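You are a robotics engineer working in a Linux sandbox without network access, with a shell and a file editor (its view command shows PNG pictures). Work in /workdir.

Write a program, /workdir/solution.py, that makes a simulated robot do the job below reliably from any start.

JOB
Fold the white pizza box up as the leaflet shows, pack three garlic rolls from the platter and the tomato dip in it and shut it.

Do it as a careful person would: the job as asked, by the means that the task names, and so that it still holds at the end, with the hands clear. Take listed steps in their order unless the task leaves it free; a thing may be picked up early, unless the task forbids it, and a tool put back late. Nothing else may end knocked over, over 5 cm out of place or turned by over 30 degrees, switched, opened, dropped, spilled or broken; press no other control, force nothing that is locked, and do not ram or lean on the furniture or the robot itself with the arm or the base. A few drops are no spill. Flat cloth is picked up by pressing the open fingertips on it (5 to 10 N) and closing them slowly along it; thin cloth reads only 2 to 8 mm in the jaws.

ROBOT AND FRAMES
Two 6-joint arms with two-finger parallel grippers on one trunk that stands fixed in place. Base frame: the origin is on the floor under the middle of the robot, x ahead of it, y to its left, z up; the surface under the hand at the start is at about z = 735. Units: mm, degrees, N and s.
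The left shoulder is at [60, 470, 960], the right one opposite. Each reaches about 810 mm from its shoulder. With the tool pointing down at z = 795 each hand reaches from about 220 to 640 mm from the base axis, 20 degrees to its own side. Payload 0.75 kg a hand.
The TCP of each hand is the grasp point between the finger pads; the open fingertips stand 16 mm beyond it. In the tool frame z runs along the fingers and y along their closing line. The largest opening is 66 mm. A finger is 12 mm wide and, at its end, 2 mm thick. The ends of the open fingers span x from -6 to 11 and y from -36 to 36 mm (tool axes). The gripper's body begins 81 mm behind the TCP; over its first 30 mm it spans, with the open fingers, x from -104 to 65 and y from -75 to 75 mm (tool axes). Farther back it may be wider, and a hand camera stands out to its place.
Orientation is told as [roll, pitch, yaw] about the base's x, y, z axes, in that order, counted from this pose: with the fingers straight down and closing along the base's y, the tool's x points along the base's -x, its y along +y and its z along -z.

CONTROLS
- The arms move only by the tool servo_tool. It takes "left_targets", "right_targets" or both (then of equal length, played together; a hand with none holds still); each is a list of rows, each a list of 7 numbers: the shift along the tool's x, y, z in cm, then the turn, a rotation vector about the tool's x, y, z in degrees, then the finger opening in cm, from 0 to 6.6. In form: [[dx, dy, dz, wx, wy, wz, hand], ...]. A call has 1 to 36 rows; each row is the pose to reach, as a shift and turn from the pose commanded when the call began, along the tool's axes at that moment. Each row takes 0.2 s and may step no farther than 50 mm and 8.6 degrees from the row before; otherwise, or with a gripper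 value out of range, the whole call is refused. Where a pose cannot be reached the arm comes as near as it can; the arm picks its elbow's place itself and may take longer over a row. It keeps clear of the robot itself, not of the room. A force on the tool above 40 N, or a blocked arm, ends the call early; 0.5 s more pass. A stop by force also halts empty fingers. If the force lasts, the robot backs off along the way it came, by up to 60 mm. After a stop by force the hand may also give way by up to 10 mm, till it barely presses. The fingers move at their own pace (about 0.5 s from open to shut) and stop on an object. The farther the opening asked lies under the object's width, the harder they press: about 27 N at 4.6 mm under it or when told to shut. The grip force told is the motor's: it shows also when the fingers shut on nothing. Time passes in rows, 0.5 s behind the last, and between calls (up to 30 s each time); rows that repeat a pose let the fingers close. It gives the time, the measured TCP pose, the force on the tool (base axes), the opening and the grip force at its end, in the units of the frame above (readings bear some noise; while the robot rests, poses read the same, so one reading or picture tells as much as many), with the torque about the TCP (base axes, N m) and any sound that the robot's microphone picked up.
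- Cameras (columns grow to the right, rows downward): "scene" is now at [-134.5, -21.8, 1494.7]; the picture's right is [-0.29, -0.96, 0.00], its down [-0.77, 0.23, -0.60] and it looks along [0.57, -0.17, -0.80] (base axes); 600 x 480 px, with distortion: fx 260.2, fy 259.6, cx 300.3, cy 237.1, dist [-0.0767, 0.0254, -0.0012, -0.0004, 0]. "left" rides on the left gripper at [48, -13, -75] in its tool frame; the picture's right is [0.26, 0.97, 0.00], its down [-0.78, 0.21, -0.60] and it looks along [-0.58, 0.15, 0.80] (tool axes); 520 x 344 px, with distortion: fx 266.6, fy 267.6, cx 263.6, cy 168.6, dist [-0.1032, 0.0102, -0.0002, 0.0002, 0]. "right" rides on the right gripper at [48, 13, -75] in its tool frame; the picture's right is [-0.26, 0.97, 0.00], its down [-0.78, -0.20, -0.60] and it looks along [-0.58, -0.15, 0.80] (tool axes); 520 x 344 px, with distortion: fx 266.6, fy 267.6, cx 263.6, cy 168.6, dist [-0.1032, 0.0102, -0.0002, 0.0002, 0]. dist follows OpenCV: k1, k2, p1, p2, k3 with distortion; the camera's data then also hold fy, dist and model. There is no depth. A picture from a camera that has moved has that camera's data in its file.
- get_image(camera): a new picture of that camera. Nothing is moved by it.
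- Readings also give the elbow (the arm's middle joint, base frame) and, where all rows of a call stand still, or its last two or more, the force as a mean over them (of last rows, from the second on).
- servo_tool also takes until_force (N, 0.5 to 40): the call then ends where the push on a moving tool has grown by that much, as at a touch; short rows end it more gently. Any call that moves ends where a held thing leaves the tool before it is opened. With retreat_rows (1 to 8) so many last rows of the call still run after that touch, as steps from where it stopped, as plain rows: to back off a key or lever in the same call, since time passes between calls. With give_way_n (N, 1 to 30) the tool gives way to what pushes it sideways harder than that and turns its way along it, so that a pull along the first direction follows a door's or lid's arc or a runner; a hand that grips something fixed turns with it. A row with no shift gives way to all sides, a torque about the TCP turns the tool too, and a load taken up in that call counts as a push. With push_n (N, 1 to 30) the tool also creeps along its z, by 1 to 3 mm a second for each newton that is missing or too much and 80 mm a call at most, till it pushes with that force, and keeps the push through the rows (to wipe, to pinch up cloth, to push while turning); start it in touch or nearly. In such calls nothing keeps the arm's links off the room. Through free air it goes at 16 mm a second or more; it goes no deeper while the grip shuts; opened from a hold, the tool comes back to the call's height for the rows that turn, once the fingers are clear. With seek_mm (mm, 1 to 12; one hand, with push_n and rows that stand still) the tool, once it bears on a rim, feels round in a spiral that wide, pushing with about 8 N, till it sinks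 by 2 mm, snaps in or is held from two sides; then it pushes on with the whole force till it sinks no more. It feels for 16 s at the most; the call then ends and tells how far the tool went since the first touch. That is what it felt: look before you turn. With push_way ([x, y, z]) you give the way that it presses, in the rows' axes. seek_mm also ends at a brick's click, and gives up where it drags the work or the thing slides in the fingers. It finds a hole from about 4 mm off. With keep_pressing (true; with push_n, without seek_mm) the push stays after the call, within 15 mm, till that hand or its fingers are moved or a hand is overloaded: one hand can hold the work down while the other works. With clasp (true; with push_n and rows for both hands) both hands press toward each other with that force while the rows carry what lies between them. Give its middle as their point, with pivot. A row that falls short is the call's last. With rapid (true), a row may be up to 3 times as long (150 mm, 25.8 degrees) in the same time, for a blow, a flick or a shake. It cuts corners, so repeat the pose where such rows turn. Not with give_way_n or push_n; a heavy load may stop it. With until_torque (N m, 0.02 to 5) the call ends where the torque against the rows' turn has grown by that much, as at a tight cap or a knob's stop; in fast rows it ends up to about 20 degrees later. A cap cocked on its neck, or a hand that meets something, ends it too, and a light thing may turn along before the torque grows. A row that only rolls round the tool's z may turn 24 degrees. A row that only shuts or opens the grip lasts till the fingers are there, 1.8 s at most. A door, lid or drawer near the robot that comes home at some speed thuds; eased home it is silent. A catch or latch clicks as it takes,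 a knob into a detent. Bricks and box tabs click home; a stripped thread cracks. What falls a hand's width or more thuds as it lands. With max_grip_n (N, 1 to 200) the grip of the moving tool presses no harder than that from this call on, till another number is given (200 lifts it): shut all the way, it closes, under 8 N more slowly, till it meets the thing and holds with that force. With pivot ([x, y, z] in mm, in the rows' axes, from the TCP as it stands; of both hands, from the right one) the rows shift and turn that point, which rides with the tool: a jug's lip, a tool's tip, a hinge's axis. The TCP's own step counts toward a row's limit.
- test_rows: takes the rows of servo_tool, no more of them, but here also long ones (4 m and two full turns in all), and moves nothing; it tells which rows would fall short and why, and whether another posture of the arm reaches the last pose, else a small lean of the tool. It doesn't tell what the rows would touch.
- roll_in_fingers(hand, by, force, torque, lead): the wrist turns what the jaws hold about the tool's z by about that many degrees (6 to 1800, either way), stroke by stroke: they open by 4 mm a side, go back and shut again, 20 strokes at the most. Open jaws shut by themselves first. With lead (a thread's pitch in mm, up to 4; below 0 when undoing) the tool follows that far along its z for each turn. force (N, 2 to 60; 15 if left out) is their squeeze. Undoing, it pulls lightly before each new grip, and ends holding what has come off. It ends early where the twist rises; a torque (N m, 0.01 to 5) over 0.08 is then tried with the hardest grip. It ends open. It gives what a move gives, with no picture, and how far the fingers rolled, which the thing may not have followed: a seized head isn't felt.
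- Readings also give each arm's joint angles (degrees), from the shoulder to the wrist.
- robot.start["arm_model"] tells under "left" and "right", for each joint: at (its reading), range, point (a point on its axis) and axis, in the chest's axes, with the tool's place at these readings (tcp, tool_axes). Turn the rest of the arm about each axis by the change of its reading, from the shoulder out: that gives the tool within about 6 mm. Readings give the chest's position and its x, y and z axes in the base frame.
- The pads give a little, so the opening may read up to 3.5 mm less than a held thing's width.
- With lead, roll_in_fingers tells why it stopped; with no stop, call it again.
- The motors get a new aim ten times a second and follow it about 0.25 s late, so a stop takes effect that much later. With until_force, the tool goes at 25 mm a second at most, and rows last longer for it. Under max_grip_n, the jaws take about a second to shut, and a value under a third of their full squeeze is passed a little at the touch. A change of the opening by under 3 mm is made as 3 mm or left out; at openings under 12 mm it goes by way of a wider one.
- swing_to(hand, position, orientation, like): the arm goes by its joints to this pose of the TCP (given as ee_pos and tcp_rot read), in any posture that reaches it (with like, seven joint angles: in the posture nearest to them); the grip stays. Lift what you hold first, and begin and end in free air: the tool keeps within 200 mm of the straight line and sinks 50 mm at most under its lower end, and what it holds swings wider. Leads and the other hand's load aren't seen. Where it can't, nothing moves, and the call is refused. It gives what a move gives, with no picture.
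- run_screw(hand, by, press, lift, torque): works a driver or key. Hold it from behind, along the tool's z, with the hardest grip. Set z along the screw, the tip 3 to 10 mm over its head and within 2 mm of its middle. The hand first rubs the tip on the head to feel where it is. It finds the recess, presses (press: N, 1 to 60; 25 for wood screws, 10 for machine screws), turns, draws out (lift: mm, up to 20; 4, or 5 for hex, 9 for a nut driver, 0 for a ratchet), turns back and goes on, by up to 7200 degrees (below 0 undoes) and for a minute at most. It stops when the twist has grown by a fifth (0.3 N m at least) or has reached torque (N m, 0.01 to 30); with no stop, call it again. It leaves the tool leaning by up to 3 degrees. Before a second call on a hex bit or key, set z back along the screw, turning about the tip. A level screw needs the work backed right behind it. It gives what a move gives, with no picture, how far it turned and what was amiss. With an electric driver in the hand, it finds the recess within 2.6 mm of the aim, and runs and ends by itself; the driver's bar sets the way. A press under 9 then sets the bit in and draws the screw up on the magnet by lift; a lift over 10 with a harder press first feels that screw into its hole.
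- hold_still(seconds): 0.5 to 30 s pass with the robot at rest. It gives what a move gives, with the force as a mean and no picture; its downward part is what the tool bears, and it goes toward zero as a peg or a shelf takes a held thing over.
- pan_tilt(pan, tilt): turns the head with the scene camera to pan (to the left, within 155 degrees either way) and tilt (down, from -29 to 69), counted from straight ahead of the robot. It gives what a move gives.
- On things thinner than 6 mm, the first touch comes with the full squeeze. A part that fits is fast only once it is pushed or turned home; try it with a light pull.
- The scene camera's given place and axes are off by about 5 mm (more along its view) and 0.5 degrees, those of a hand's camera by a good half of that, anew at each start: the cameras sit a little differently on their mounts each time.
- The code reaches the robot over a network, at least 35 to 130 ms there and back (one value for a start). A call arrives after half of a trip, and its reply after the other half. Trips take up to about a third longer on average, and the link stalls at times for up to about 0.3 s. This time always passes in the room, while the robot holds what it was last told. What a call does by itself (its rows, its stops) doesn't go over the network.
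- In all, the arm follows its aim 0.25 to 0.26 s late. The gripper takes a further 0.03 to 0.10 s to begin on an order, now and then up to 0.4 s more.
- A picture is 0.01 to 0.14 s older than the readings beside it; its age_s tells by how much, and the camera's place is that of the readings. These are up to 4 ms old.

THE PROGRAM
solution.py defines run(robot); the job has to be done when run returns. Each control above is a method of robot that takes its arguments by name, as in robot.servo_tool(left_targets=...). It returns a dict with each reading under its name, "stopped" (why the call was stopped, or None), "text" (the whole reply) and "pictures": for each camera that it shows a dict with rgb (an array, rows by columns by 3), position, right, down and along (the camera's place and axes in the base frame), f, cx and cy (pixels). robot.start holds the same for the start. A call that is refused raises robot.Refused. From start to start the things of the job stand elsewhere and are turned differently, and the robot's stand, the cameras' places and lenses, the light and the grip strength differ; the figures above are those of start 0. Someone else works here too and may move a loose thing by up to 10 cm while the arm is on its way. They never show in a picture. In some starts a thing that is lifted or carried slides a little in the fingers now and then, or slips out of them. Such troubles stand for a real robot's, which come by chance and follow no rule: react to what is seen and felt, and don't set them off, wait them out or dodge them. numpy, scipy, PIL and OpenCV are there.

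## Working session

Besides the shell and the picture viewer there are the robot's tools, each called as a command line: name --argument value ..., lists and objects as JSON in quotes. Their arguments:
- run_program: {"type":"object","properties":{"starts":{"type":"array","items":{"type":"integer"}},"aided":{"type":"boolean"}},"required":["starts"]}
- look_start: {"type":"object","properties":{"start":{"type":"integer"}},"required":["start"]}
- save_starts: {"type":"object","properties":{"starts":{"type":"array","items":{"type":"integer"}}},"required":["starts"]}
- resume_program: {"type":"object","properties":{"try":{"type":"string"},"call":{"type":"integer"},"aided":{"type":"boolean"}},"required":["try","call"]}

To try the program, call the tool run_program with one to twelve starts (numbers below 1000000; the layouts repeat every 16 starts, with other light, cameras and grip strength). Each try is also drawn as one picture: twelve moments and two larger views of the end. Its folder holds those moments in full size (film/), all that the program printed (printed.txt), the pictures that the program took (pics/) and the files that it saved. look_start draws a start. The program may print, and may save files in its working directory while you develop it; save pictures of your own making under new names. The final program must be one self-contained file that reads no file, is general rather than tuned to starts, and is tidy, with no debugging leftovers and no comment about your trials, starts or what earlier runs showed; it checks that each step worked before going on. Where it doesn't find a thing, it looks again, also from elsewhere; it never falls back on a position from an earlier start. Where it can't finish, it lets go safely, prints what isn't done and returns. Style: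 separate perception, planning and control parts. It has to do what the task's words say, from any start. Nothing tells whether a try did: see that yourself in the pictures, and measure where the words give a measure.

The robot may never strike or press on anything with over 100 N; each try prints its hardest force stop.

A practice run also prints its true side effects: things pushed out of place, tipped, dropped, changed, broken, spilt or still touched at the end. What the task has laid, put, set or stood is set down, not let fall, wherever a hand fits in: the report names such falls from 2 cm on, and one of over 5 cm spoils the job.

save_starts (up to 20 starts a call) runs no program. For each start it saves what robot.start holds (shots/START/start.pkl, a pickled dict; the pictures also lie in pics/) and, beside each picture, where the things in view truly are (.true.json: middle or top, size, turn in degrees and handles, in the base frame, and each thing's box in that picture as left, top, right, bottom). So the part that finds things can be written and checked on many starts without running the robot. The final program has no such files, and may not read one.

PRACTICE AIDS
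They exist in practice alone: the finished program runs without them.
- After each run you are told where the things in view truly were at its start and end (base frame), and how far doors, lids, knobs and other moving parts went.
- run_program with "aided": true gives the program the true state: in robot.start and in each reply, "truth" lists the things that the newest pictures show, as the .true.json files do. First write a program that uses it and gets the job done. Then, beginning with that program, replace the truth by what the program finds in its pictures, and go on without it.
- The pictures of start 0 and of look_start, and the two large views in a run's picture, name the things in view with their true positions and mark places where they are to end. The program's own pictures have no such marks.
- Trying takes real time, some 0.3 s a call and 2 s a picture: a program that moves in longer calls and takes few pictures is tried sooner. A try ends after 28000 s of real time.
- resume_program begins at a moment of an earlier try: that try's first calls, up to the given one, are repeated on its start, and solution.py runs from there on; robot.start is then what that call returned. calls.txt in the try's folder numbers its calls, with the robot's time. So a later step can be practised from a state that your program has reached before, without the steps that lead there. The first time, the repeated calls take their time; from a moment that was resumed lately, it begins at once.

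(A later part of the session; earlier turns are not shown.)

run_program --starts '[18,21,24,27,29,25,28,16,17,22,30,31]' --aided true

```text
start 18: the program ran to its end; ended at 662 s after 343 calls; force stops 2, the hardest at 43 N; side effects: none; picture: runs/044_start18/film.png
truly, at the start (base frame, mm): white pizza box middle [396.0, 226.0, 736.0], turned -153.0 degrees; garlic roll middle [433.0, -252.0, 760.0], turned -168.0 degrees; white pizza box inside top [397.0, 225.0, 738.0], turned -153.0 degrees; garlic roll middle [362.0, -215.0, 760.0], turned 152.0 degrees; garlic roll middle [503.0, -290.0, 760.0], turned -128.0 degrees; tomato dip middle [574.0, -328.0, 760.0], turned -118.0 degrees; white pizza box right back ear middle [349.0, 81.0, 736.0], turned to 0.0 degrees (shut 90.0, open 0.0); white pizza box right lid wing middle [407.0, -9.0, 736.0], turned to 0.0 degrees (shut 90.0, open 0.0); white pizza box back wall middle [445.0, 130.0, 736.0], turned to -0.0 degrees (shut 90.0, open 0.0); white pizza box right side middle [300.0, 177.0, 736.0], turned to -0.0 degrees (shut 90.0, open 0.0); white pizza box lid middle [492.0, 38.0, 736.0], turned to 0.0 degrees (shut 90.0, open 0.0); platter middle [468.0, -271.0, 741.0], turned -118.0 degrees; white pizza box lid flap middle [537.0, -49.0, 736.0], turned to 0.0 degrees (shut 90.0, open 0.0); white pizza box left back ear middle [541.0, 180.0, 736.0], turned to 0.0 degrees (shut 90.0, open 0.0); white pizza box left lid wing middle [581.0, 80.0, 736.0], turned to 0.0 degrees (shut 90.0, open 0.0); white pizza box right front ear middle [251.0, 272.0, 736.0], turned to -0.0 degrees (shut 90.0, open 0.0)
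truly, at the end (base frame, mm): white pizza box middle [422.0, 169.0, 737.0], turned -178.0 degrees; garlic roll middle [432.0, -254.0, 760.0], turned -168.0 degrees; white pizza box inside top [422.0, 168.0, 738.0], turned -178.0 degrees; garlic roll middle [361.0, -217.0, 760.0], turned 152.0 degrees; garlic roll middle [503.0, -291.0, 760.0], turned -128.0 degrees; white pizza box right front ear middle [366.0, 247.0, 764.0], turned to 86.9 degrees (shut 90.0, open 0.0); white pizza box left back ear middle [483.0, 92.0, 769.0], turned to 88.3 degrees (shut 90.0, open 0.0); white pizza box right side middle [340.0, 167.0, 763.0], turned to 88.8 degrees (shut 90.0, open 0.0); white pizza box right back ear middle [371.0, 89.0, 764.0], turned to 89.3 degrees (shut 90.0, open 0.0); white pizza box left front ear middle [478.0, 250.0, 769.0], turned to 89.2 degrees (shut 90.0, open 0.0); white pizza box wall top middle [417.0, 305.0, 752.0], turned to -1.5 degrees (shut 90.0, open 0.0); white pizza box front wall middle [418.0, 277.0, 744.0], turned to 16.3 degrees (shut 90.0, open 0.0); white pizza box inner wall middle [416.0, 333.0, 763.0], turned to 6.5 degrees (shut 90.0, open 0.0); white pizza box left side middle [509.0, 172.0, 762.0], turned to 76.6 degrees (shut 90.0, open 0.0); white pizza box back wall middle [425.0, 61.0, 737.0], turned to -0.0 degrees (shut 90.0, open 0.0); white pizza box lid middle [428.0, -42.0, 736.0], turned to -0.0 degrees (shut 90.0, open 0.0)
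truly, parts that move: white pizza box right back ear turns from 90 (shut) to 0 (open) degrees: 0 at the start, -63.5 to 161.9 on the way, 89.3 at the end; white pizza box right lid wing turns from 90 (shut) to 0 (open) degrees: 0 at the start, 0 to 1.2 on the way, 1.2 at the end; white pizza box back wall turns from 90 (shut) to 0 (open) degrees: -0 at the start, -1.2 to 6.6 on the way, -0 at the end; white pizza box right side turns from 90 (shut) to 0 (open) degrees: -0 at the start, -0 to 158.9 on the way, 88.8 at the end; white pizza box lid turns from 90 (shut) to 0 (open) degrees: 0 at the start, -0.1 to 0.9 on the way, -0 at the end; white pizza box lid flap turns from 90 (shut) to 0 (open) degrees: 0 at the start, 0 to 0.1 on the way, 0.1 at the end; white pizza box left back ear turns from 90 (shut) to 0 (open) degrees: 0 at the start, -46 to 162.2 on the way, 88.3 at the end; white pizza box left lid wing turns from 90 (shut) to 0 (open) degrees: 0 at the start, 0 to 0.2 on the way, 0.2 at the end
343 662s FAILED fold the front wall and lock the inner wall: the tabs of the inner wall did not click in tip [-49  71 203] F [ 2  0 -1] T [-0.2 -0.   0.1] g 66/0 | (422,169,2) F=16 I=6 Sf=77 Eff=89 Ebf=88 Sn=89 Efn=87 Ebn=89

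start 21: the program ran to its end; ended at 597 s after 317 calls; force stops 3, the hardest at 55 N; side effects: none; picture: runs/044_start21/film.png
truly, at the start (base frame, mm): white pizza box middle [343.0, 92.0, 736.0], turned -132.0 degrees; garlic roll middle [454.0, -260.0, 760.0], turned 86.0 degrees; white pizza box inside top [344.0, 91.0, 738.0], turned -132.0 degrees; garlic roll middle [534.0, -252.0, 760.0], turned 46.0 degrees; garlic roll middle [614.0, -244.0, 760.0], turned 6.0 degrees; tomato dip middle [375.0, -268.0, 760.0], turned 96.0 degrees; white pizza box back wall middle [424.0, 19.0, 736.0], turned to -0.0 degrees (shut 90.0, open 0.0); white pizza box right side middle [271.0, 11.0, 736.0], turned to -0.0 degrees (shut 90.0, open 0.0); white pizza box right back ear middle [351.0, -60.0, 736.0], turned to 0.0 degrees (shut 90.0, open 0.0); white pizza box left side middle [416.0, 172.0, 736.0], turned to -0.0 degrees (shut 90.0, open 0.0); white pizza box front wall middle [263.0, 164.0, 736.0], turned to -0.0 degrees (shut 90.0, open 0.0); white pizza box left back ear middle [495.0, 100.0, 736.0], turned to 0.0 degrees (shut 90.0, open 0.0); white pizza box wall top middle [240.0, 184.0, 736.0], turned to -0.0 degrees (shut 90.0, open 0.0); white pizza box left front ear middle [335.0, 244.0, 736.0], turned to -0.0 degrees (shut 90.0, open 0.0); white pizza box lid middle [500.0, -49.0, 736.0], turned to 0.0 degrees (shut 90.0, open 0.0); white pizza box inner wall middle [219.0, 204.0, 736.0], turned to -0.0 degrees (shut 90.0, open 0.0)
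truly, at the end (base frame, mm): white pizza box middle [386.0, 160.0, 737.0], turned -172.0 degrees; garlic roll middle [454.0, -260.0, 760.0], turned 86.0 degrees; white pizza box inside top [386.0, 159.0, 738.0], turned -172.0 degrees; garlic roll middle [534.0, -252.0, 760.0], turned 46.0 degrees; garlic roll middle [614.0, -244.0, 760.0], turned 6.0 degrees; tomato dip middle [375.0, -268.0, 760.0], turned 96.0 degrees; white pizza box inner wall middle [371.0, 264.0, 796.0], turned to 71.6 degrees (shut 90.0, open 0.0); white pizza box wall top middle [368.0, 282.0, 775.0], turned to 23.0 degrees (shut 90.0, open 0.0); white pizza box right front ear middle [319.0, 233.0, 767.0], turned to 84.1 degrees (shut 90.0, open 0.0); white pizza box front wall middle [371.0, 261.0, 754.0], turned to 41.8 degrees (shut 90.0, open 0.0); white pizza box left back ear middle [452.0, 89.0, 766.0], turned to 86.1 degrees (shut 90.0, open 0.0); white pizza box left front ear middle [429.0, 247.0, 766.0], turned to 87.5 degrees (shut 90.0, open 0.0); white pizza box right back ear middle [342.0, 73.0, 767.0], turned to 86.8 degrees (shut 90.0, open 0.0); white pizza box left side middle [469.0, 172.0, 763.0], turned to 84.1 degrees (shut 90.0, open 0.0); white pizza box right side middle [302.0, 148.0, 763.0], turned to 82.6 degrees (shut 90.0, open 0.0); white pizza box back wall middle [401.0, 53.0, 737.0], turned to -0.0 degrees (shut 90.0, open 0.0)
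truly, parts that move: white pizza box back wall turns from 90 (shut) to 0 (open) degrees: -0 at the start, -0.1 to 1.4 on the way, -0 at the end; white pizza box right side turns from 90 (shut) to 0 (open) degrees: -0 at the start, -0 to 160.6 on the way, 82.6 at the end; white pizza box right back ear turns from 90 (shut) to 0 (open) degrees: 0 at the start, -75.7 to 162.5 on the way, 86.8 at the end; white pizza box left side turns from 90 (shut) to 0 (open) degrees: -0 at the start, -0 to 160.8 on the way, 84.1 at the end; white pizza box front wall turns from 90 (shut) to 0 (open) degrees: -0 at the start, -0.1 to 91.4 on the way, 41.8 at the end; white pizza box left back ear turns from 90 (shut) to 0 (open) degrees: 0 at the start, -75.9 to 160.5 on the way, 86.1 at the end; white pizza box wall top turns from 90 (shut) to 0 (open) degrees: -0 at the start, -0.1 to 62.5 on the way, 23 at the end; white pizza box left front ear turns from 90 (shut) to 0 (open) degrees: -0 at the start, -75.9 to 161.2 on the way, 87.5 at the end
317 597s FAILED fold the front wall and lock the inner wall: the tabs of the inner wall did not click in tip [-51 135 200] F [ 1  1 -1] T [-0.  -0.1  0. ] g 66/0 | (386,160,8) F=42 T=23 I=72 Sf=84 Eff=88 Ebf=86 Sn=83 Efn=84 Ebn=87

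start 24: the program ran to its end; ended at 1086 s after 568 calls; force stops 0; side effects: none; picture: runs/044_start24/film.png
truly, at the start (base frame, mm): white pizza box middle [354.0, 118.0, 736.0], turned -152.0 degrees; garlic roll middle [572.0, -283.0, 760.0], turned 12.0 degrees; white pizza box inside top [355.0, 117.0, 738.0], turned -152.0 degrees; garlic roll middle [494.0, -300.0, 760.0], turned 52.0 degrees; garlic roll middle [415.0, -317.0, 760.0], turned 92.0 degrees; tomato dip middle [337.0, -334.0, 760.0], turned 102.0 degrees; platter middle [455.0, -309.0, 741.0], turned 102.0 degrees; white pizza box back wall middle [405.0, 22.0, 736.0], turned to -0.0 degrees (shut 90.0, open 0.0); white pizza box right back ear middle [309.0, -27.0, 736.0], turned to 0.0 degrees (shut 90.0, open 0.0); white pizza box right side middle [258.0, 68.0, 736.0], turned to -0.0 degrees (shut 90.0, open 0.0); white pizza box lid middle [453.0, -69.0, 736.0], turned to 0.0 degrees (shut 90.0, open 0.0); white pizza box right lid wing middle [368.0, -117.0, 736.0], turned to 0.0 degrees (shut 90.0, open 0.0); white pizza box left back ear middle [500.0, 73.0, 736.0], turned to 0.0 degrees (shut 90.0, open 0.0); white pizza box left side middle [450.0, 169.0, 736.0], turned to -0.0 degrees (shut 90.0, open 0.0); white pizza box front wall middle [304.0, 214.0, 736.0], turned to -0.0 degrees (shut 90.0, open 0.0); white pizza box left lid wing middle [540.0, -26.0, 736.0], turned to 0.0 degrees (shut 90.0, open 0.0)
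truly, at the end (base frame, mm): white pizza box middle [382.0, 208.0, 736.0], turned -180.0 degrees; white pizza box wall top middle [382.0, 286.0, 789.0], turned to 94.0 degrees (shut 90.0, open 0.0); white pizza box right lid wing middle [309.0, 204.0, 769.0], turned to 99.2 degrees (shut 90.0, open 0.0); white pizza box right side middle [301.0, 207.0, 763.0], turned to 89.8 degrees (shut 90.0, open 0.0); white pizza box lid middle [382.0, 200.0, 789.0], turned to 92.7 degrees (shut 90.0, open 0.0); white pizza box lid flap middle [382.0, 278.0, 766.0], turned to 87.0 degrees (shut 90.0, open 0.0); white pizza box inner wall middle [382.0, 282.0, 763.0], turned to 85.2 degrees (shut 90.0, open 0.0); white pizza box front wall middle [382.0, 289.0, 763.0], turned to 89.5 degrees (shut 90.0, open 0.0); white pizza box back wall middle [383.0, 125.0, 763.0], turned to 87.7 degrees (shut 90.0, open 0.0); white pizza box left side middle [464.0, 208.0, 763.0], turned to 89.8 degrees (shut 90.0, open 0.0); platter middle [454.0, -309.0, 741.0], turned 102.0 degrees
truly, parts that move: white pizza box back wall turns from 90 (shut) to 0 (open) degrees: -0 at the start, -0.6 to 90.5 on the way, 87.7 at the end; white pizza box right back ear turns from 90 (shut) to 0 (open) degrees: 0 at the start, -71.8 to 160.3 on the way, 89.5 at the end; white pizza box right side turns from 90 (shut) to 0 (open) degrees: -0 at the start, -0 to 160.3 on the way, 89.8 at the end; white pizza box lid turns from 90 (shut) to 0 (open) degrees: 0 at the start, -1.3 to 92.8 on the way, 92.7 at the end; white pizza box right lid wing turns from 90 (shut) to 0 (open) degrees: 0 at the start, 0 to 172 on the way, 99.2 at the end; white pizza box left back ear turns from 90 (shut) to 0 (open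) degrees: 0 at the start, -48.6 to 158.6 on the way, 89.5 at the end; white pizza box left side turns from 90 (shut) to 0 (open) degrees: -0 at the start, -0 to 153.3 on the way, 89.8 at the end; white pizza box front wall turns from 90 (shut) to 0 (open) degrees: -0 at the start, -0.2 to 90.6 on the way, 89.5 at the end
568 1083s DONE tip [-78  62 142] F [ 2 -1 -1] T [-0.  0.  0.] g 66/0 | (382,208,0) F=90 T=94 I=85 B=88 L=93 P=87 Sf=90 Eff=90 Ebf~90 Wf~99 Sn=90 Efn~90 Ebn=90 Wn=99

start 27: the program ran to its end; ended at 1030 s after 552 calls; force stops 1, the hardest at 41 N; side effects: none; picture: runs/044_start27/film.png
truly, at the start (base frame, mm): white pizza box middle [448.0, 200.0, 736.0], turned -179.0 degrees; garlic roll middle [572.0, -366.0, 760.0], turned -126.0 degrees; white pizza box inside top [448.0, 199.0, 738.0], turned -179.0 degrees; garlic roll middle [649.0, -346.0, 760.0], turned -86.0 degrees; garlic roll middle [494.0, -385.0, 760.0], turned -166.0 degrees; tomato dip middle [727.0, -327.0, 760.0], turned -76.0 degrees; white pizza box right lid wing middle [353.0, -15.0, 736.0], turned to 0.0 degrees (shut 90.0, open 0.0); white pizza box right back ear middle [341.0, 92.0, 736.0], turned to 0.0 degrees (shut 90.0, open 0.0); white pizza box lid middle [450.0, -11.0, 736.0], turned to 0.0 degrees (shut 90.0, open 0.0); white pizza box back wall middle [449.0, 92.0, 736.0], turned to -0.0 degrees (shut 90.0, open 0.0); white pizza box lid flap middle [451.0, -109.0, 736.0], turned to 0.0 degrees (shut 90.0, open 0.0); white pizza box right side middle [340.0, 199.0, 736.0], turned to -0.0 degrees (shut 90.0, open 0.0); white pizza box left lid wing middle [548.0, -13.0, 736.0], turned to 0.0 degrees (shut 90.0, open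 0.0); white pizza box left back ear middle [557.0, 94.0, 736.0], turned to 0.0 degrees (shut 90.0, open 0.0); platter middle [610.0, -356.0, 741.0], turned -76.0 degrees; white pizza box left side middle [557.0, 201.0, 736.0], turned to -0.0 degrees (shut 90.0, open 0.0)
truly, at the end (base frame, mm): white pizza box middle [418.0, -20.0, 736.0], turned 89.0 degrees; garlic roll middle [392.0, -52.0, 751.0], turned -24.0 degrees; white pizza box inside top [417.0, -20.0, 738.0], turned 89.0 degrees; garlic roll middle [448.0, 13.0, 752.0], turned -78.0 degrees; garlic roll middle [392.0, 10.0, 751.0], turned -44.0 degrees; tomato dip middle [727.0, -327.0, 760.0], turned -76.0 degrees; platter middle [610.0, -356.0, 741.0], turned -76.0 degrees; white pizza box right lid wing middle [238.0, 56.0, 827.0], turned to 100.8 degrees (shut 90.0, open 0.0); white pizza box right side middle [420.0, 62.0, 763.0], turned to 89.8 degrees (shut 90.0, open 0.0); pizza box leaflet middle [897.0, -14.0, 868.0], turned -88.0 degrees; white pizza box right back ear middle [340.0, 34.0, 763.0], turned to 87.7 degrees (shut 90.0, open 0.0); white pizza box wall top middle [497.0, -21.0, 789.0], turned to 94.5 degrees (shut 90.0, open 0.0); white pizza box lid middle [229.0, -17.0, 808.0], turned to 1.8 degrees (shut 90.0, open 0.0); white pizza box lid flap middle [161.0, -16.0, 873.0], turned to 43.8 degrees (shut 90.0, open 0.0); white pizza box front wall middle [500.0, -21.0, 763.0], turned to 89.5 degrees (shut 90.0, open 0.0); white pizza box left side middle [417.0, -101.0, 763.0], turned to 89.8 degrees (shut 90.0, open 0.0)
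truly, parts that move: white pizza box right lid wing turns from 90 (shut) to 0 (open) degrees: 0 at the start, 0 to 172 on the way, 100.8 at the end; white pizza box right back ear turns from 90 (shut) to 0 (open) degrees: 0 at the start, -62.7 to 161.1 on the way, 87.7 at the end; white pizza box lid turns from 90 (shut) to 0 (open) degrees: 0 at the start, -0.5 to 16.4 on the way, 1.8 at the end; white pizza box back wall turns from 90 (shut) to 0 (open) degrees: -0 at the start, -0.8 to 32.8 on the way, 32.5 at the end; white pizza box lid flap turns from 90 (shut) to 0 (open) degrees: 0 at the start, 0 to 96.4 on the way, 43.8 at the end; white pizza box right side turns from 90 (shut) to 0 (open) degrees: -0 at the start, -0 to 158.2 on the way, 89.8 at the end; white pizza box left lid wing turns from 90 (shut) to 0 (open) degrees: 0 at the start, 0 to 172 on the way, 99.4 at the end; white pizza box left back ear turns from 90 (shut) to 0 (open) degrees: 0 at the start, -53.9 to 161.6 on the way, 85.2 at the end
552 1030s FAILED pack the rolls and the dip: the food could not all be packed tip [-398 -105  211] F [ 1 -1 -2] T [ 0. -0.  0.] g 66/0 | (418,-20,-91) F=90 T=94 I~85 B~32 L=2 P=44 Sf=90 Eff~90 Ebf~85 Wf~99 Sn=90 Efn~90 Ebn=88 Wn=101

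start 29: the program ran to its end; ended at 623 s after 336 calls; force stops 6, the hardest at 50 N; side effects: none; picture: runs/044_start29/film.png
truly, at the start (base frame, mm): white pizza box middle [411.0, 253.0, 736.0], turned -149.0 degrees; garlic roll middle [561.0, -308.0, 760.0], turned 132.0 degrees; white pizza box inside top [412.0, 252.0, 738.0], turned -149.0 degrees; garlic roll middle [660.0, -182.0, 760.0], turned 52.0 degrees; garlic roll middle [611.0, -245.0, 760.0], turned 92.0 degrees; tomato dip middle [512.0, -371.0, 760.0], turned 142.0 degrees; white pizza box right back ear middle [374.0, 105.0, 736.0], turned to 0.0 degrees (shut 90.0, open 0.0); white pizza box right side middle [318.0, 197.0, 736.0], turned to -0.0 degrees (shut 90.0, open 0.0); white pizza box right lid wing middle [438.0, 19.0, 736.0], turned to 0.0 degrees (shut 90.0, open 0.0); white pizza box back wall middle [467.0, 160.0, 736.0], turned to -0.0 degrees (shut 90.0, open 0.0); platter middle [586.0, -276.0, 741.0], turned 142.0 degrees; white pizza box lid middle [520.0, 72.0, 736.0], turned to 0.0 degrees (shut 90.0, open 0.0); white pizza box right front ear middle [263.0, 289.0, 736.0], turned to -0.0 degrees (shut 90.0, open 0.0); white pizza box lid flap middle [571.0, -12.0, 736.0], turned to 0.0 degrees (shut 90.0, open 0.0); white pizza box front wall middle [355.0, 346.0, 736.0], turned to -0.0 degrees (shut 90.0, open 0.0); white pizza box left back ear middle [559.0, 217.0, 736.0], turned to 0.0 degrees (shut 90.0, open 0.0)
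truly, at the end (base frame, mm): white pizza box middle [394.0, 160.0, 737.0], turned -168.0 degrees; garlic roll middle [561.0, -308.0, 760.0], turned 132.0 degrees; white pizza box inside top [394.0, 158.0, 738.0], turned -168.0 degrees; garlic roll middle [660.0, -182.0, 760.0], turned 52.0 degrees; garlic roll middle [611.0, -245.0, 760.0], turned 92.0 degrees; white pizza box inner wall middle [374.0, 255.0, 800.0], turned to 74.6 degrees (shut 90.0, open 0.0); white pizza box wall top middle [370.0, 274.0, 781.0], turned to 15.2 degrees (shut 90.0, open 0.0); white pizza box right front ear middle [327.0, 228.0, 763.0], turned to 87.2 degrees (shut 90.0, open 0.0); white pizza box front wall middle [374.0, 256.0, 757.0], turned to 50.9 degrees (shut 90.0, open 0.0); white pizza box left back ear middle [464.0, 93.0, 766.0], turned to 86.6 degrees (shut 90.0, open 0.0); white pizza box right back ear middle [359.0, 72.0, 763.0], turned to 88.0 degrees (shut 90.0, open 0.0); white pizza box left front ear middle [432.0, 248.0, 766.0], turned to 88.9 degrees (shut 90.0, open 0.0); white pizza box left side middle [477.0, 177.0, 763.0], turned to 83.2 degrees (shut 90.0, open 0.0); white pizza box right side middle [314.0, 144.0, 763.0], turned to 89.9 degrees (shut 90.0, open 0.0); white pizza box back wall middle [416.0, 54.0, 736.0], turned to -0.0 degrees (shut 90.0, open 0.0); white pizza box lid middle [436.0, -47.0, 736.0], turned to 0.0 degrees (shut 90.0, open 0.0)
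truly, parts that move: white pizza box right back ear turns from 90 (shut) to 0 (open) degrees: 0 at the start, -70.3 to 161.8 on the way, 88 at the end; white pizza box right side turns from 90 (shut) to 0 (open) degrees: -0 at the start, -0 to 160.1 on the way, 89.9 at the end; white pizza box right lid wing turns from 90 (shut) to 0 (open) degrees: 0 at the start, 0 to 0.7 on the way, 0.6 at the end; white pizza box back wall turns from 90 (shut) to 0 (open) degrees: -0 at the start, -0.1 to 1.7 on the way, -0 at the end; white pizza box lid turns from 90 (shut) to 0 (open) degrees: 0 at the start, -0.4 to 0.2 on the way, 0 at the end; white pizza box right front ear turns from 90 (shut) to 0 (open) degrees: -0 at the start, -74.4 to 159.2 on the way, 87.2 at the end; white pizza box lid flap turns from 90 (shut) to 0 (open) degrees: 0 at the start, 0 to 0.1 on the way, 0.1 at the end; white pizza box front wall turns from 90 (shut) to 0 (open) degrees: -0 at the start, -0.1 to 90.9 on the way, 50.9 at the end
336 623s FAILED fold the front wall and lock the inner wall: the tabs of the inner wall did not click in tip [-56 119 207] F [ 1  0 -1] T [-0. -0. -0.] g 66/0 | (394,160,12) F=51 T=15 I=75 Sf=83 Eff=89 Ebf=87 Sn=90 Efn=87 Ebn=88

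start 25: the program ran to its end; ended at 609 s after 324 calls; force stops 3, the hardest at 47 N; side effects: none; picture: runs/044_start25/film.png
truly, at the start (base frame, mm): white pizza box middle [422.0, 272.0, 736.0], turned -169.0 degrees; garlic roll middle [513.0, -250.0, 760.0], turned -149.0 degrees; white pizza box inside top [423.0, 271.0, 738.0], turned -169.0 degrees; garlic roll middle [434.0, -237.0, 760.0], turned 171.0 degrees; garlic roll middle [592.0, -262.0, 760.0], turned -109.0 degrees; tomato dip middle [671.0, -275.0, 760.0], turned -99.0 degrees; white pizza box right lid wing middle [366.0, 43.0, 736.0], turned to 0.0 degrees (shut 90.0, open 0.0); white pizza box right back ear middle [336.0, 147.0, 736.0], turned to 0.0 degrees (shut 90.0, open 0.0); white pizza box lid middle [462.0, 65.0, 736.0], turned to 0.0 degrees (shut 90.0, open 0.0); white pizza box back wall middle [443.0, 166.0, 736.0], turned to -0.0 degrees (shut 90.0, open 0.0); white pizza box right side middle [316.0, 252.0, 736.0], turned to -0.0 degrees (shut 90.0, open 0.0); white pizza box lid flap middle [480.0, -32.0, 736.0], turned to 0.0 degrees (shut 90.0, open 0.0); white pizza box left lid wing middle [558.0, 79.0, 736.0], turned to 0.0 degrees (shut 90.0, open 0.0); white pizza box left back ear middle [549.0, 187.0, 736.0], turned to 0.0 degrees (shut 90.0, open 0.0); platter middle [552.0, -256.0, 741.0], turned -99.0 degrees; white pizza box right front ear middle [296.0, 358.0, 736.0], turned to -0.0 degrees (shut 90.0, open 0.0)
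truly, at the end (base frame, mm): white pizza box middle [395.0, 179.0, 737.0], turned -174.0 degrees; garlic roll middle [513.0, -250.0, 760.0], turned -149.0 degrees; white pizza box inside top [395.0, 178.0, 738.0], turned -174.0 degrees; garlic roll middle [434.0, -237.0, 760.0], turned 171.0 degrees; garlic roll middle [592.0, -262.0, 760.0], turned -109.0 degrees; white pizza box inner wall middle [385.0, 279.0, 802.0], turned to 72.7 degrees (shut 90.0, open 0.0); white pizza box wall top middle [384.0, 296.0, 781.0], turned to 10.2 degrees (shut 90.0, open 0.0); white pizza box right front ear middle [336.0, 253.0, 763.0], turned to 87.8 degrees (shut 90.0, open 0.0); white pizza box front wall middle [385.0, 277.0, 757.0], turned to 50.7 degrees (shut 90.0, open 0.0); white pizza box left back ear middle [458.0, 106.0, 766.0], turned to 87.9 degrees (shut 90.0, open 0.0); white pizza box right back ear middle [351.0, 95.0, 763.0], turned to 87.6 degrees (shut 90.0, open 0.0); white pizza box left front ear middle [442.0, 264.0, 766.0], turned to 88.1 degrees (shut 90.0, open 0.0); white pizza box left side middle [479.0, 188.0, 763.0], turned to 83.3 degrees (shut 90.0, open 0.0); white pizza box right side middle [314.0, 171.0, 763.0], turned to 90.6 degrees (shut 90.0, open 0.0); white pizza box back wall middle [406.0, 72.0, 737.0], turned to 0.0 degrees (shut 90.0, open 0.0); white pizza box lid middle [416.0, -31.0, 736.0], turned to -0.0 degrees (shut 90.0, open 0.0)
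truly, parts that move: white pizza box right lid wing turns from 90 (shut) to 0 (open) degrees: 0 at the start, 0 to 0.4 on the way, 0.4 at the end; white pizza box right back ear turns from 90 (shut) to 0 (open) degrees: 0 at the start, -67.5 to 161.7 on the way, 87.6 at the end; white pizza box lid turns from 90 (shut) to 0 (open) degrees: 0 at the start, -0.2 to 0.5 on the way, -0 at the end; white pizza box back wall turns from 90 (shut) to 0 (open) degrees: -0 at the start, -0.7 to 0.9 on the way, 0 at the end; white pizza box right side turns from 90 (shut) to 0 (open) degrees: -0 at the start, -0 to 160 on the way, 90.6 at the end; white pizza box lid flap turns from 90 (shut) to 0 (open) degrees: 0 at the start, 0 to 0.1 on the way, 0.1 at the end; white pizza box left lid wing turns from 90 (shut) to 0 (open) degrees: 0 at the start, 0 to 0.1 on the way, 0.1 at the end; white pizza box left back ear turns from 90 (shut) to 0 (open) degrees: 0 at the start, -51.6 to 160.5 on the way, 87.9 at the end
324 609s FAILED fold the front wall and lock the inner wall: the tabs of the inner wall did not click in tip [-45 107 206] F [ 1  0 -2] T [-0. -0. -0.] g 66/0 | (395,179,6) F=51 T=10 I=73 Sf=83 Eff=88 Ebf=88 Sn=91 Efn=88 Ebn=88

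start 28: the program ran to its end; ended at 640 s after 353 calls; force stops 3, the hardest at 42 N; side effects: none; picture: runs/044_start28/film.png
truly, at the start (base frame, mm): white pizza box middle [378.0, 162.0, 736.0], turned -165.0 degrees; garlic roll middle [408.0, -286.0, 760.0], turned 72.0 degrees; white pizza box inside top [379.0, 161.0, 738.0], turned -165.0 degrees; garlic roll middle [475.0, -244.0, 760.0], turned 32.0 degrees; garlic roll middle [340.0, -329.0, 760.0], turned 112.0 degrees; tomato dip middle [273.0, -372.0, 760.0], turned 122.0 degrees; platter middle [374.0, -308.0, 741.0], turned 122.0 degrees; white pizza box right back ear middle [302.0, 30.0, 736.0], turned to 0.0 degrees (shut 90.0, open 0.0); white pizza box right lid wing middle [340.0, -70.0, 736.0], turned to 0.0 degrees (shut 90.0, open 0.0); white pizza box right side middle [274.0, 134.0, 736.0], turned to -0.0 degrees (shut 90.0, open 0.0); white pizza box back wall middle [406.0, 58.0, 736.0], turned to -0.0 degrees (shut 90.0, open 0.0); white pizza box lid middle [433.0, -42.0, 736.0], turned to 0.0 degrees (shut 90.0, open 0.0); white pizza box right front ear middle [246.0, 238.0, 736.0], turned to -0.0 degrees (shut 90.0, open 0.0); white pizza box left back ear middle [511.0, 86.0, 736.0], turned to 0.0 degrees (shut 90.0, open 0.0); white pizza box lid flap middle [459.0, -137.0, 736.0], turned to 0.0 degrees (shut 90.0, open 0.0); white pizza box left lid wing middle [528.0, -20.0, 736.0], turned to 0.0 degrees (shut 90.0, open 0.0)
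truly, at the end (base frame, mm): white pizza box middle [392.0, 157.0, 737.0], turned -170.0 degrees; garlic roll middle [408.0, -286.0, 760.0], turned 72.0 degrees; white pizza box inside top [393.0, 155.0, 738.0], turned -170.0 degrees; garlic roll middle [475.0, -244.0, 760.0], turned 32.0 degrees; garlic roll middle [340.0, -329.0, 760.0], turned 112.0 degrees; tomato dip middle [273.0, -372.0, 760.0], turned 122.0 degrees; white pizza box inner wall middle [376.0, 253.0, 801.0], turned to 72.4 degrees (shut 90.0, open 0.0); white pizza box wall top middle [373.0, 272.0, 781.0], turned to 16.3 degrees (shut 90.0, open 0.0); white pizza box right front ear middle [327.0, 227.0, 763.0], turned to 87.3 degrees (shut 90.0, open 0.0); white pizza box front wall middle [376.0, 254.0, 757.0], turned to 50.8 degrees (shut 90.0, open 0.0); white pizza box left back ear middle [460.0, 88.0, 766.0], turned to 87.6 degrees (shut 90.0, open 0.0); white pizza box right back ear middle [354.0, 70.0, 763.0], turned to 87.8 degrees (shut 90.0, open 0.0); white pizza box left side middle [476.0, 171.0, 763.0], turned to 83.8 degrees (shut 90.0, open 0.0); white pizza box left front ear middle [434.0, 244.0, 766.0], turned to 88.7 degrees (shut 90.0, open 0.0); white pizza box right side middle [312.0, 143.0, 763.0], turned to 89.3 degrees (shut 90.0, open 0.0); white pizza box back wall middle [411.0, 50.0, 737.0], turned to 0.0 degrees (shut 90.0, open 0.0)
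truly, parts that move: white pizza box right back ear turns from 90 (shut) to 0 (open) degrees: 0 at the start, -78.9 to 160.8 on the way, 87.8 at the end; white pizza box right lid wing turns from 90 (shut) to 0 (open) degrees: 0 at the start, 0 to 0.3 on the way, 0.3 at the end; white pizza box right side turns from 90 (shut) to 0 (open) degrees: -0 at the start, -0 to 161.6 on the way, 89.3 at the end; white pizza box back wall turns from 90 (shut) to 0 (open) degrees: -0 at the start, -0.6 to 2 on the way, 0 at the end; white pizza box lid turns from 90 (shut) to 0 (open) degrees: 0 at the start, -0.2 to 0.9 on the way, -0.2 at the end; white pizza box right front ear turns from 90 (shut) to 0 (open) degrees: -0 at the start, -78.9 to 159.4 on the way, 87.3 at the end; white pizza box left back ear turns from 90 (shut) to 0 (open) degrees: 0 at the start, -72.9 to 160.5 on the way, 87.6 at the end; white pizza box lid flap turns from 90 (shut) to 0 (open) degrees: 0 at the start, 0 to 0.2 on the way, 0.2 at the end
353 640s FAILED fold the front wall and lock the inner wall: the tabs of the inner wall did not click in tip [-48 118 207] F [ 0 -1 -2] T [-0.  0. -0.] g 66/0 | (392,157,10) F=51 T=16 I=72 Sf=84 Eff=89 Ebf=88 Sn=89 Efn=87 Ebn=88

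start 16: the program ran to its end; ended at 1093 s after 576 calls; force stops 0; side effects: none; picture: runs/044_start16/film.png
truly, at the start (base frame, mm): white pizza box middle [453.0, 157.0, 736.0], turned -179.0 degrees; garlic roll middle [451.0, -365.0, 760.0], turned -172.0 degrees; white pizza box inside top [453.0, 155.0, 738.0], turned -179.0 degrees; garlic roll middle [519.0, -407.0, 760.0], turned -132.0 degrees; garlic roll middle [384.0, -322.0, 760.0], turned 148.0 degrees; tomato dip middle [587.0, -450.0, 760.0], turned -122.0 degrees; white pizza box right back ear middle [346.0, 48.0, 736.0], turned to 0.0 degrees (shut 90.0, open 0.0); white pizza box right side middle [345.0, 156.0, 736.0], turned to -0.0 degrees (shut 90.0, open 0.0); white pizza box back wall middle [454.0, 49.0, 736.0], turned to -0.0 degrees (shut 90.0, open 0.0); white pizza box right lid wing middle [358.0, -59.0, 736.0], turned to 0.0 degrees (shut 90.0, open 0.0); white pizza box lid middle [455.0, -54.0, 736.0], turned to 0.0 degrees (shut 90.0, open 0.0); platter middle [485.0, -386.0, 741.0], turned -122.0 degrees; white pizza box right front ear middle [344.0, 263.0, 736.0], turned to -0.0 degrees (shut 90.0, open 0.0); white pizza box lid flap middle [456.0, -153.0, 736.0], turned to 0.0 degrees (shut 90.0, open 0.0); white pizza box left back ear middle [562.0, 50.0, 736.0], turned to 0.0 degrees (shut 90.0, open 0.0); white pizza box front wall middle [452.0, 265.0, 736.0], turned to -0.0 degrees (shut 90.0, open 0.0)
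truly, at the end (base frame, mm): white pizza box middle [380.0, 210.0, 736.0], turned 179.0 degrees; white pizza box wall top middle [381.0, 288.0, 789.0], turned to 94.6 degrees (shut 90.0, open 0.0); white pizza box right lid wing middle [306.0, 207.0, 769.0], turned to 98.4 degrees (shut 90.0, open 0.0); white pizza box lid middle [380.0, 203.0, 789.0], turned to 92.6 degrees (shut 90.0, open 0.0); white pizza box right side middle [299.0, 211.0, 763.0], turned to 89.8 degrees (shut 90.0, open 0.0); white pizza box lid flap middle [381.0, 280.0, 767.0], turned to 87.2 degrees (shut 90.0, open 0.0); white pizza box inner wall middle [381.0, 285.0, 763.0], turned to 84.6 degrees (shut 90.0, open 0.0); white pizza box front wall middle [381.0, 292.0, 763.0], turned to 89.5 degrees (shut 90.0, open 0.0); white pizza box back wall middle [379.0, 127.0, 763.0], turned to 87.7 degrees (shut 90.0, open 0.0); white pizza box left side middle [462.0, 209.0, 763.0], turned to 89.9 degrees (shut 90.0, open 0.0); platter middle [485.0, -386.0, 741.0], turned -122.0 degrees
truly, parts that move: white pizza box right back ear turns from 90 (shut) to 0 (open) degrees: 0 at the start, -59.8 to 160.6 on the way, 89.5 at the end; white pizza box right side turns from 90 (shut) to 0 (open) degrees: -0 at the start, -0 to 157.9 on the way, 89.8 at the end; white pizza box back wall turns from 90 (shut) to 0 (open) degrees: -0 at the start, -0.2 to 90.5 on the way, 87.7 at the end; white pizza box right lid wing turns from 90 (shut) to 0 (open) degrees: 0 at the start, 0 to 172 on the way, 98.4 at the end; white pizza box lid turns from 90 (shut) to 0 (open) degrees: 0 at the start, -1.5 to 92.6 on the way, 92.6 at the end; white pizza box right front ear turns from 90 (shut) to 0 (open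) degrees: -0 at the start, -67.9 to 163.7 on the way, 89.6 at the end; white pizza box lid flap turns from 90 (shut) to 0 (open) degrees: 0 at the start, 0 to 112.3 on the way, 87.2 at the end; white pizza box left back ear turns from 90 (shut) to 0 (open) degrees: 0 at the start, -78.9 to 160.9 on the way, 89.5 at the end
576 1090s DONE tip [-74  60 143] F [ 3 -2  0] T [-0.1 -0.   0. ] g 66/0 | (380,210,-1) F=90 T=95 I=85 B=88 L=93 P=87 Sf=90 Eff=90 Ebf~90 Wf~97 Sn=90 Efn~90 Ebn=90 Wn=98

start 17: the program ran to its end; ended at 1103 s after 580 calls; force stops 1, the hardest at 41 N; side effects: none; picture: runs/044_start17/film.png
truly, at the start (base frame, mm): white pizza box middle [381.0, 103.0, 736.0], turned -139.0 degrees; garlic roll middle [332.0, -466.0, 760.0], turned -107.0 degrees; white pizza box inside top [382.0, 101.0, 738.0], turned -139.0 degrees; garlic roll middle [354.0, -389.0, 760.0], turned -67.0 degrees; garlic roll middle [377.0, -312.0, 760.0], turned -27.0 degrees; tomato dip middle [400.0, -236.0, 760.0], turned -17.0 degrees; white pizza box right side middle [299.0, 32.0, 736.0], turned to -0.0 degrees (shut 90.0, open 0.0); white pizza box right back ear middle [369.0, -49.0, 736.0], turned to 0.0 degrees (shut 90.0, open 0.0); white pizza box right front ear middle [229.0, 114.0, 736.0], turned to -0.0 degrees (shut 90.0, open 0.0); white pizza box back wall middle [451.0, 20.0, 736.0], turned to -0.0 degrees (shut 90.0, open 0.0); platter middle [366.0, -351.0, 741.0], turned -17.0 degrees; white pizza box front wall middle [311.0, 185.0, 736.0], turned to -0.0 degrees (shut 90.0, open 0.0); white pizza box right lid wing middle [447.0, -124.0, 736.0], turned to 0.0 degrees (shut 90.0, open 0.0); white pizza box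 wall top middle [291.0, 208.0, 736.0], turned to -0.0 degrees (shut 90.0, open 0.0); white pizza box inner wall middle [272.0, 230.0, 736.0], turned to -0.0 degrees (shut 90.0, open 0.0); white pizza box lid middle [518.0, -58.0, 736.0], turned to 0.0 degrees (shut 90.0, open 0.0)
truly, at the end (base frame, mm): white pizza box middle [393.0, 195.0, 736.0], turned 180.0 degrees; white pizza box wall top middle [393.0, 274.0, 789.0], turned to 94.3 degrees (shut 90.0, open 0.0); white pizza box right lid wing middle [319.0, 191.0, 766.0], turned to 99.4 degrees (shut 90.0, open 0.0); white pizza box right side middle [311.0, 196.0, 763.0], turned to 89.8 degrees (shut 90.0, open 0.0); white pizza box lid middle [393.0, 188.0, 786.0], turned to 94.7 degrees (shut 90.0, open 0.0); white pizza box inner wall middle [393.0, 270.0, 763.0], turned to 84.9 degrees (shut 90.0, open 0.0); white pizza box front wall middle [393.0, 277.0, 763.0], turned to 89.5 degrees (shut 90.0, open 0.0); white pizza box lid flap middle [393.0, 265.0, 761.0], turned to 85.0 degrees (shut 90.0, open 0.0); white pizza box back wall middle [393.0, 113.0, 763.0], turned to 87.8 degrees (shut 90.0, open 0.0); white pizza box left side middle [475.0, 195.0, 763.0], turned to 89.8 degrees (shut 90.0, open 0.0); platter middle [366.0, -351.0, 741.0], turned -17.0 degrees
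truly, parts that move: white pizza box right side turns from 90 (shut) to 0 (open) degrees: -0 at the start, -0 to 161 on the way, 89.8 at the end; white pizza box right back ear turns from 90 (shut) to 0 (open) degrees: 0 at the start, -77.3 to 161 on the way, 89.5 at the end; white pizza box right front ear turns from 90 (shut) to 0 (open) degrees: -0 at the start, -77.3 to 163 on the way, 90.6 at the end; white pizza box back wall turns from 90 (shut) to 0 (open) degrees: -0 at the start, -1.2 to 90.5 on the way, 87.8 at the end; white pizza box front wall turns from 90 (shut) to 0 (open) degrees: -0 at the start, -0.1 to 90.5 on the way, 89.5 at the end; white pizza box right lid wing turns from 90 (shut) to 0 (open) degrees: 0 at the start, 0 to 172 on the way, 99.4 at the end; white pizza box wall top turns from 90 (shut) to 0 (open) degrees: -0 at the start, -0 to 97.4 on the way, 94.3 at the end; white pizza box inner wall turns from 90 (shut) to 0 (open) degrees: -0 at the start, -0 to 101.8 on the way, 84.9 at the end
580 1101s DONE tip [-84  71 142] F [ 2 -2 -1] T [-0.1 -0.   0.1] g 66/0 | (393,195,0) F=90 T=94 I=85 B=88 L=95 P=85 Sf=90 Eff=90 Ebf~90 Wf~97 Sn=90 Efn~91 Ebn=90 Wn=99

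start 22: the program ran to its end; ended at 1096 s after 576 calls; force stops 1, the hardest at 48 N; side effects: none; picture: runs/044_start22/film.png
truly, at the start (base frame, mm): white pizza box middle [467.0, 314.0, 736.0], turned 179.0 degrees; garlic roll middle [483.0, -246.0, 760.0], turned 83.0 degrees; white pizza box inside top [467.0, 312.0, 738.0], turned 179.0 degrees; garlic roll middle [563.0, -242.0, 760.0], turned 43.0 degrees; garlic roll middle [643.0, -238.0, 760.0], turned 3.0 degrees; tomato dip middle [403.0, -251.0, 760.0], turned 93.0 degrees; white pizza box right back ear middle [357.0, 209.0, 736.0], turned to 0.0 degrees (shut 90.0, open 0.0); white pizza box right lid wing middle [365.0, 101.0, 736.0], turned to 0.0 degrees (shut 90.0, open 0.0); white pizza box lid flap middle [460.0, 4.0, 736.0], turned to 0.0 degrees (shut 90.0, open 0.0); white pizza box right side middle [359.0, 316.0, 736.0], turned to -0.0 degrees (shut 90.0, open 0.0); white pizza box back wall middle [465.0, 205.0, 736.0], turned to -0.0 degrees (shut 90.0, open 0.0); white pizza box lid middle [462.0, 102.0, 736.0], turned to 0.0 degrees (shut 90.0, open 0.0); platter middle [523.0, -244.0, 741.0], turned 93.0 degrees; white pizza box left lid wing middle [560.0, 97.0, 736.0], turned to 0.0 degrees (shut 90.0, open 0.0); white pizza box right front ear middle [362.0, 424.0, 736.0], turned to -0.0 degrees (shut 90.0, open 0.0); white pizza box left back ear middle [573.0, 204.0, 736.0], turned to 0.0 degrees (shut 90.0, open 0.0)
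truly, at the end (base frame, mm): white pizza box middle [386.0, 206.0, 736.0], turned 179.0 degrees; white pizza box wall top middle [387.0, 285.0, 789.0], turned to 94.7 degrees (shut 90.0, open 0.0); white pizza box right lid wing middle [312.0, 203.0, 769.0], turned to 99.1 degrees (shut 90.0, open 0.0); white pizza box lid middle [386.0, 199.0, 789.0], turned to 92.7 degrees (shut 90.0, open 0.0); white pizza box right side middle [304.0, 207.0, 763.0], turned to 89.8 degrees (shut 90.0, open 0.0); white pizza box lid flap middle [387.0, 276.0, 767.0], turned to 87.1 degrees (shut 90.0, open 0.0); white pizza box inner wall middle [387.0, 281.0, 763.0], turned to 84.5 degrees (shut 90.0, open 0.0); white pizza box front wall middle [387.0, 288.0, 763.0], turned to 89.5 degrees (shut 90.0, open 0.0); white pizza box back wall middle [385.0, 123.0, 763.0], turned to 87.7 degrees (shut 90.0, open 0.0); white pizza box left side middle [468.0, 205.0, 763.0], turned to 89.8 degrees (shut 90.0, open 0.0); platter middle [523.0, -244.0, 741.0], turned 93.0 degrees
truly, parts that move: white pizza box right back ear turns from 90 (shut) to 0 (open) degrees: 0 at the start, -70.1 to 162.3 on the way, 89.5 at the end; white pizza box right lid wing turns from 90 (shut) to 0 (open) degrees: 0 at the start, 0 to 172 on the way, 99.1 at the end; white pizza box lid flap turns from 90 (shut) to 0 (open) degrees: 0 at the start, 0 to 113.2 on the way, 87.1 at the end; white pizza box right side turns from 90 (shut) to 0 (open) degrees: -0 at the start, -0 to 160.6 on the way, 89.8 at the end; white pizza box back wall turns from 90 (shut) to 0 (open) degrees: -0 at the start, -0.6 to 90.5 on the way, 87.7 at the end; white pizza box lid turns from 90 (shut) to 0 (open) degrees: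 0 at the start, -1.4 to 92.7 on the way, 92.7 at the end; white pizza box left lid wing turns from 90 (shut) to 0 (open) degrees: 0 at the start, 0 to 172 on the way, 98.4 at the end; white pizza box right front ear turns from 90 (shut) to 0 (open) degrees: -0 at the start, -76 to 162.3 on the way, 89.6 at the end
576 1093s DONE tip [-76  58 146] F [ 2 -1 -1] T [-0. -0.  0.] g 66/0 | (386,206,-1) F=90 T=95 I=84 B=88 L=93 P=87 Sf=90 Eff=90 Ebf~90 Wf~98 Sn=90 Efn~90 Ebn=90 Wn=99

start 30: the program ran to its end; ended at 633 s after 336 calls; force stops 6, the hardest at 50 N; side effects: none; picture: runs/044_start30/film.png
truly, at the start (base frame, mm): white pizza box middle [452.0, 166.0, 736.0], turned -168.0 degrees; garlic roll middle [445.0, -219.0, 760.0], turned 65.0 degrees; white pizza box inside top [452.0, 164.0, 738.0], turned -168.0 degrees; garlic roll middle [412.0, -291.0, 760.0], turned 105.0 degrees; garlic roll middle [378.0, -364.0, 760.0], turned 145.0 degrees; tomato dip middle [345.0, -436.0, 760.0], turned 155.0 degrees; white pizza box right back ear middle [369.0, 38.0, 736.0], turned to 0.0 degrees (shut 90.0, open 0.0); platter middle [395.0, -327.0, 741.0], turned 155.0 degrees; white pizza box right side middle [346.0, 143.0, 736.0], turned to -0.0 degrees (shut 90.0, open 0.0); white pizza box right lid wing middle [401.0, -65.0, 736.0], turned to 0.0 degrees (shut 90.0, open 0.0); white pizza box back wall middle [474.0, 60.0, 736.0], turned to -0.0 degrees (shut 90.0, open 0.0); white pizza box lid middle [496.0, -41.0, 736.0], turned to 0.0 degrees (shut 90.0, open 0.0); white pizza box right front ear middle [324.0, 248.0, 736.0], turned to -0.0 degrees (shut 90.0, open 0.0); white pizza box lid flap middle [516.0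, -137.0, 736.0], turned to 0.0 degrees (shut 90.0, open 0.0); white pizza box front wall middle [429.0, 271.0, 736.0], turned to -0.0 degrees (shut 90.0, open 0.0); white pizza box left back ear middle [580.0, 83.0, 736.0], turned to 0.0 degrees (shut 90.0, open 0.0)
truly, at the end (base frame, mm): white pizza box middle [373.0, 168.0, 737.0], turned -170.0 degrees; garlic roll middle [446.0, -223.0, 760.0], turned 65.0 degrees; white pizza box inside top [374.0, 167.0, 738.0], turned -170.0 degrees; garlic roll middle [412.0, -295.0, 760.0], turned 105.0 degrees; garlic roll middle [378.0, -368.0, 760.0], turned 145.0 degrees; tomato dip middle [344.0, -440.0, 760.0], turned 155.0 degrees; white pizza box inner wall middle [357.0, 266.0, 802.0], turned to 71.4 degrees (shut 90.0, open 0.0); white pizza box wall top middle [354.0, 283.0, 781.0], turned to 14.1 degrees (shut 90.0, open 0.0); white pizza box right front ear middle [306.0, 238.0, 765.0], turned to 87.2 degrees (shut 90.0, open 0.0); white pizza box left back ear middle [446.0, 93.0, 768.0], turned to 73.8 degrees (shut 90.0, open 0.0); white pizza box front wall middle [357.0, 265.0, 757.0], turned to 50.9 degrees (shut 90.0, open 0.0); white pizza box right back ear middle [333.0, 82.0, 765.0], turned to 89.2 degrees (shut 90.0, open 0.0); white pizza box left side middle [459.0, 183.0, 763.0], turned to 78.6 degrees (shut 90.0, open 0.0); white pizza box left front ear middle [417.0, 257.0, 768.0], turned to 86.5 degrees (shut 90.0, open 0.0); white pizza box right side middle [291.0, 154.0, 763.0], turned to 85.0 degrees (shut 90.0, open 0.0); white pizza box back wall middle [391.0, 62.0, 737.0], turned to -0.0 degrees (shut 90.0, open 0.0)
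truly, parts that move: white pizza box right back ear turns from 90 (shut) to 0 (open) degrees: 0 at the start, -77.3 to 164 on the way, 89.2 at the end; white pizza box right side turns from 90 (shut) to 0 (open) degrees: -0 at the start, -0 to 161 on the way, 85 at the end; white pizza box right lid wing turns from 90 (shut) to 0 (open) degrees: 0 at the start, 0 to 0.2 on the way, 0.2 at the end; white pizza box back wall turns from 90 (shut) to 0 (open) degrees: -0 at the start, -0.5 to 1.4 on the way, -0 at the end; white pizza box lid turns from 90 (shut) to 0 (open) degrees: 0 at the start, -0.1 to 1.5 on the way, -0 at the end; white pizza box right front ear turns from 90 (shut) to 0 (open) degrees: -0 at the start, -77.3 to 160.7 on the way, 87.2 at the end; white pizza box lid flap turns from 90 (shut) to 0 (open) degrees: 0 at the start, 0 to 0.2 on the way, 0.2 at the end; white pizza box front wall turns from 90 (shut) to 0 (open) degrees: -0 at the start, -0.5 to 92.2 on the way, 50.9 at the end
336 633s FAILED fold the front wall and lock the inner wall: the tabs of the inner wall did not click in tip [-53 106 210] F [ 0 -1 -1] T [-0. -0. -0.] g 66/0 | (373,168,10) F=51 T=14 I=71 Sf=79 Eff=86 Ebf=74 Sn=85 Efn=87 Ebn=89

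start 31: the program ran to its end; ended at 1039 s after 565 calls; force stops 2, the hardest at 41 N; side effects: none; picture: runs/044_start31/film.png
truly, at the start (base frame, mm): white pizza box middle [356.0, 196.0, 736.0], turned -158.0 degrees; garlic roll middle [658.0, -260.0, 760.0], turned 1.0 degrees; white pizza box inside top [357.0, 194.0, 738.0], turned -158.0 degrees; garlic roll middle [498.0, -263.0, 760.0], turned 81.0 degrees; garlic roll middle [578.0, -262.0, 760.0], turned 41.0 degrees; tomato dip middle [418.0, -265.0, 760.0], turned 91.0 degrees; white pizza box back wall middle [396.0, 95.0, 736.0], turned to -0.0 degrees (shut 90.0, open 0.0); white pizza box right back ear middle [296.0, 56.0, 736.0], turned to 0.0 degrees (shut 90.0, open 0.0); white pizza box lid middle [435.0, -1.0, 736.0], turned to 0.0 degrees (shut 90.0, open 0.0); white pizza box right lid wing middle [345.0, -40.0, 736.0], turned to 0.0 degrees (shut 90.0, open 0.0); white pizza box right side middle [256.0, 156.0, 736.0], turned to 0.0 degrees (shut 90.0, open 0.0); white pizza box left back ear middle [496.0, 136.0, 736.0], turned to 0.0 degrees (shut 90.0, open 0.0); white pizza box lid flap middle [471.0, -92.0, 736.0], turned to 0.0 degrees (shut 90.0, open 0.0); white pizza box left lid wing middle [526.0, 33.0, 736.0], turned to 0.0 degrees (shut 90.0, open 0.0); platter middle [538.0, -263.0, 741.0], turned 91.0 degrees; white pizza box left side middle [457.0, 236.0, 736.0], turned to -0.0 degrees (shut 90.0, open 0.0)
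truly, at the end (base frame, mm): white pizza box middle [416.0, -21.0, 737.0], turned 88.0 degrees; garlic roll middle [391.0, -49.0, 752.0], turned 91.0 degrees; white pizza box inside top [414.0, -21.0, 738.0], turned 88.0 degrees; garlic roll middle [445.0, 8.0, 752.0], turned 115.0 degrees; garlic roll middle [390.0, 5.0, 752.0], turned 113.0 degrees; tomato dip middle [471.0, -231.0, 760.0], turned 173.0 degrees; white pizza box left side middle [414.0, -103.0, 763.0], turned to 89.9 degrees (shut 90.0, open 0.0); white pizza box wall top middle [495.0, -24.0, 789.0], turned to 94.9 degrees (shut 90.0, open 0.0); white pizza box inner wall middle [491.0, -24.0, 763.0], turned to 84.3 degrees (shut 90.0, open 0.0); white pizza box front wall middle [498.0, -24.0, 763.0], turned to 89.5 degrees (shut 90.0, open 0.0); white pizza box left back ear middle [334.0, -71.0, 763.0], turned to 85.5 degrees (shut 90.0, open 0.0); white pizza box left lid wing middle [231.0, -90.0, 826.0], turned to 98.0 degrees (shut 90.0, open 0.0); platter middle [538.0, -263.0, 741.0], turned 91.0 degrees; white pizza box back wall middle [312.0, -18.0, 751.0], turned to 32.8 degrees (shut 90.0, open 0.0); white pizza box right side middle [419.0, 60.0, 763.0], turned to 90.7 degrees (shut 90.0, open 0.0); white pizza box right back ear middle [338.0, 33.0, 763.0], turned to 87.4 degrees (shut 90.0, open 0.0)
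truly, parts that move: white pizza box back wall turns from 90 (shut) to 0 (open) degrees: -0 at the start, -1.5 to 33.2 on the way, 32.8 at the end; white pizza box right back ear turns from 90 (shut) to 0 (open) degrees: 0 at the start, -78.9 to 160.9 on the way, 87.4 at the end; white pizza box lid turns from 90 (shut) to 0 (open) degrees: 0 at the start, -0.6 to 15.3 on the way, 0.1 at the end; white pizza box right lid wing turns from 90 (shut) to 0 (open) degrees: 0 at the start, 0 to 172 on the way, 100.4 at the end; white pizza box right side turns from 90 (shut) to 0 (open) degrees: 0 at the start, 0 to 162 on the way, 90.7 at the end; white pizza box left back ear turns from 90 (shut) to 0 (open) degrees: 0 at the start, -78.9 to 161.1 on the way, 85.5 at the end; white pizza box lid flap turns from 90 (shut) to 0 (open) degrees: 0 at the start, 0 to 99.2 on the way, 43.4 at the end; white pizza box left lid wing turns from 90 (shut) to 0 (open) degrees: 0 at the start, 0 to 172 on the way, 98 at the end
565 1039s FAILED pack the rolls and the dip: no further tomato dip was found tip [-397 -108  216] F [ 0  0 -2] T [0. 0. 0.] g 66/0 | (416,-21,-92) F=90 T=95 I=84 B=33 P~43 Sf=90 Eff~90 Ebf=86 Wf=98 Sn=91 Efn~90 Ebn=87 Wn~100
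```

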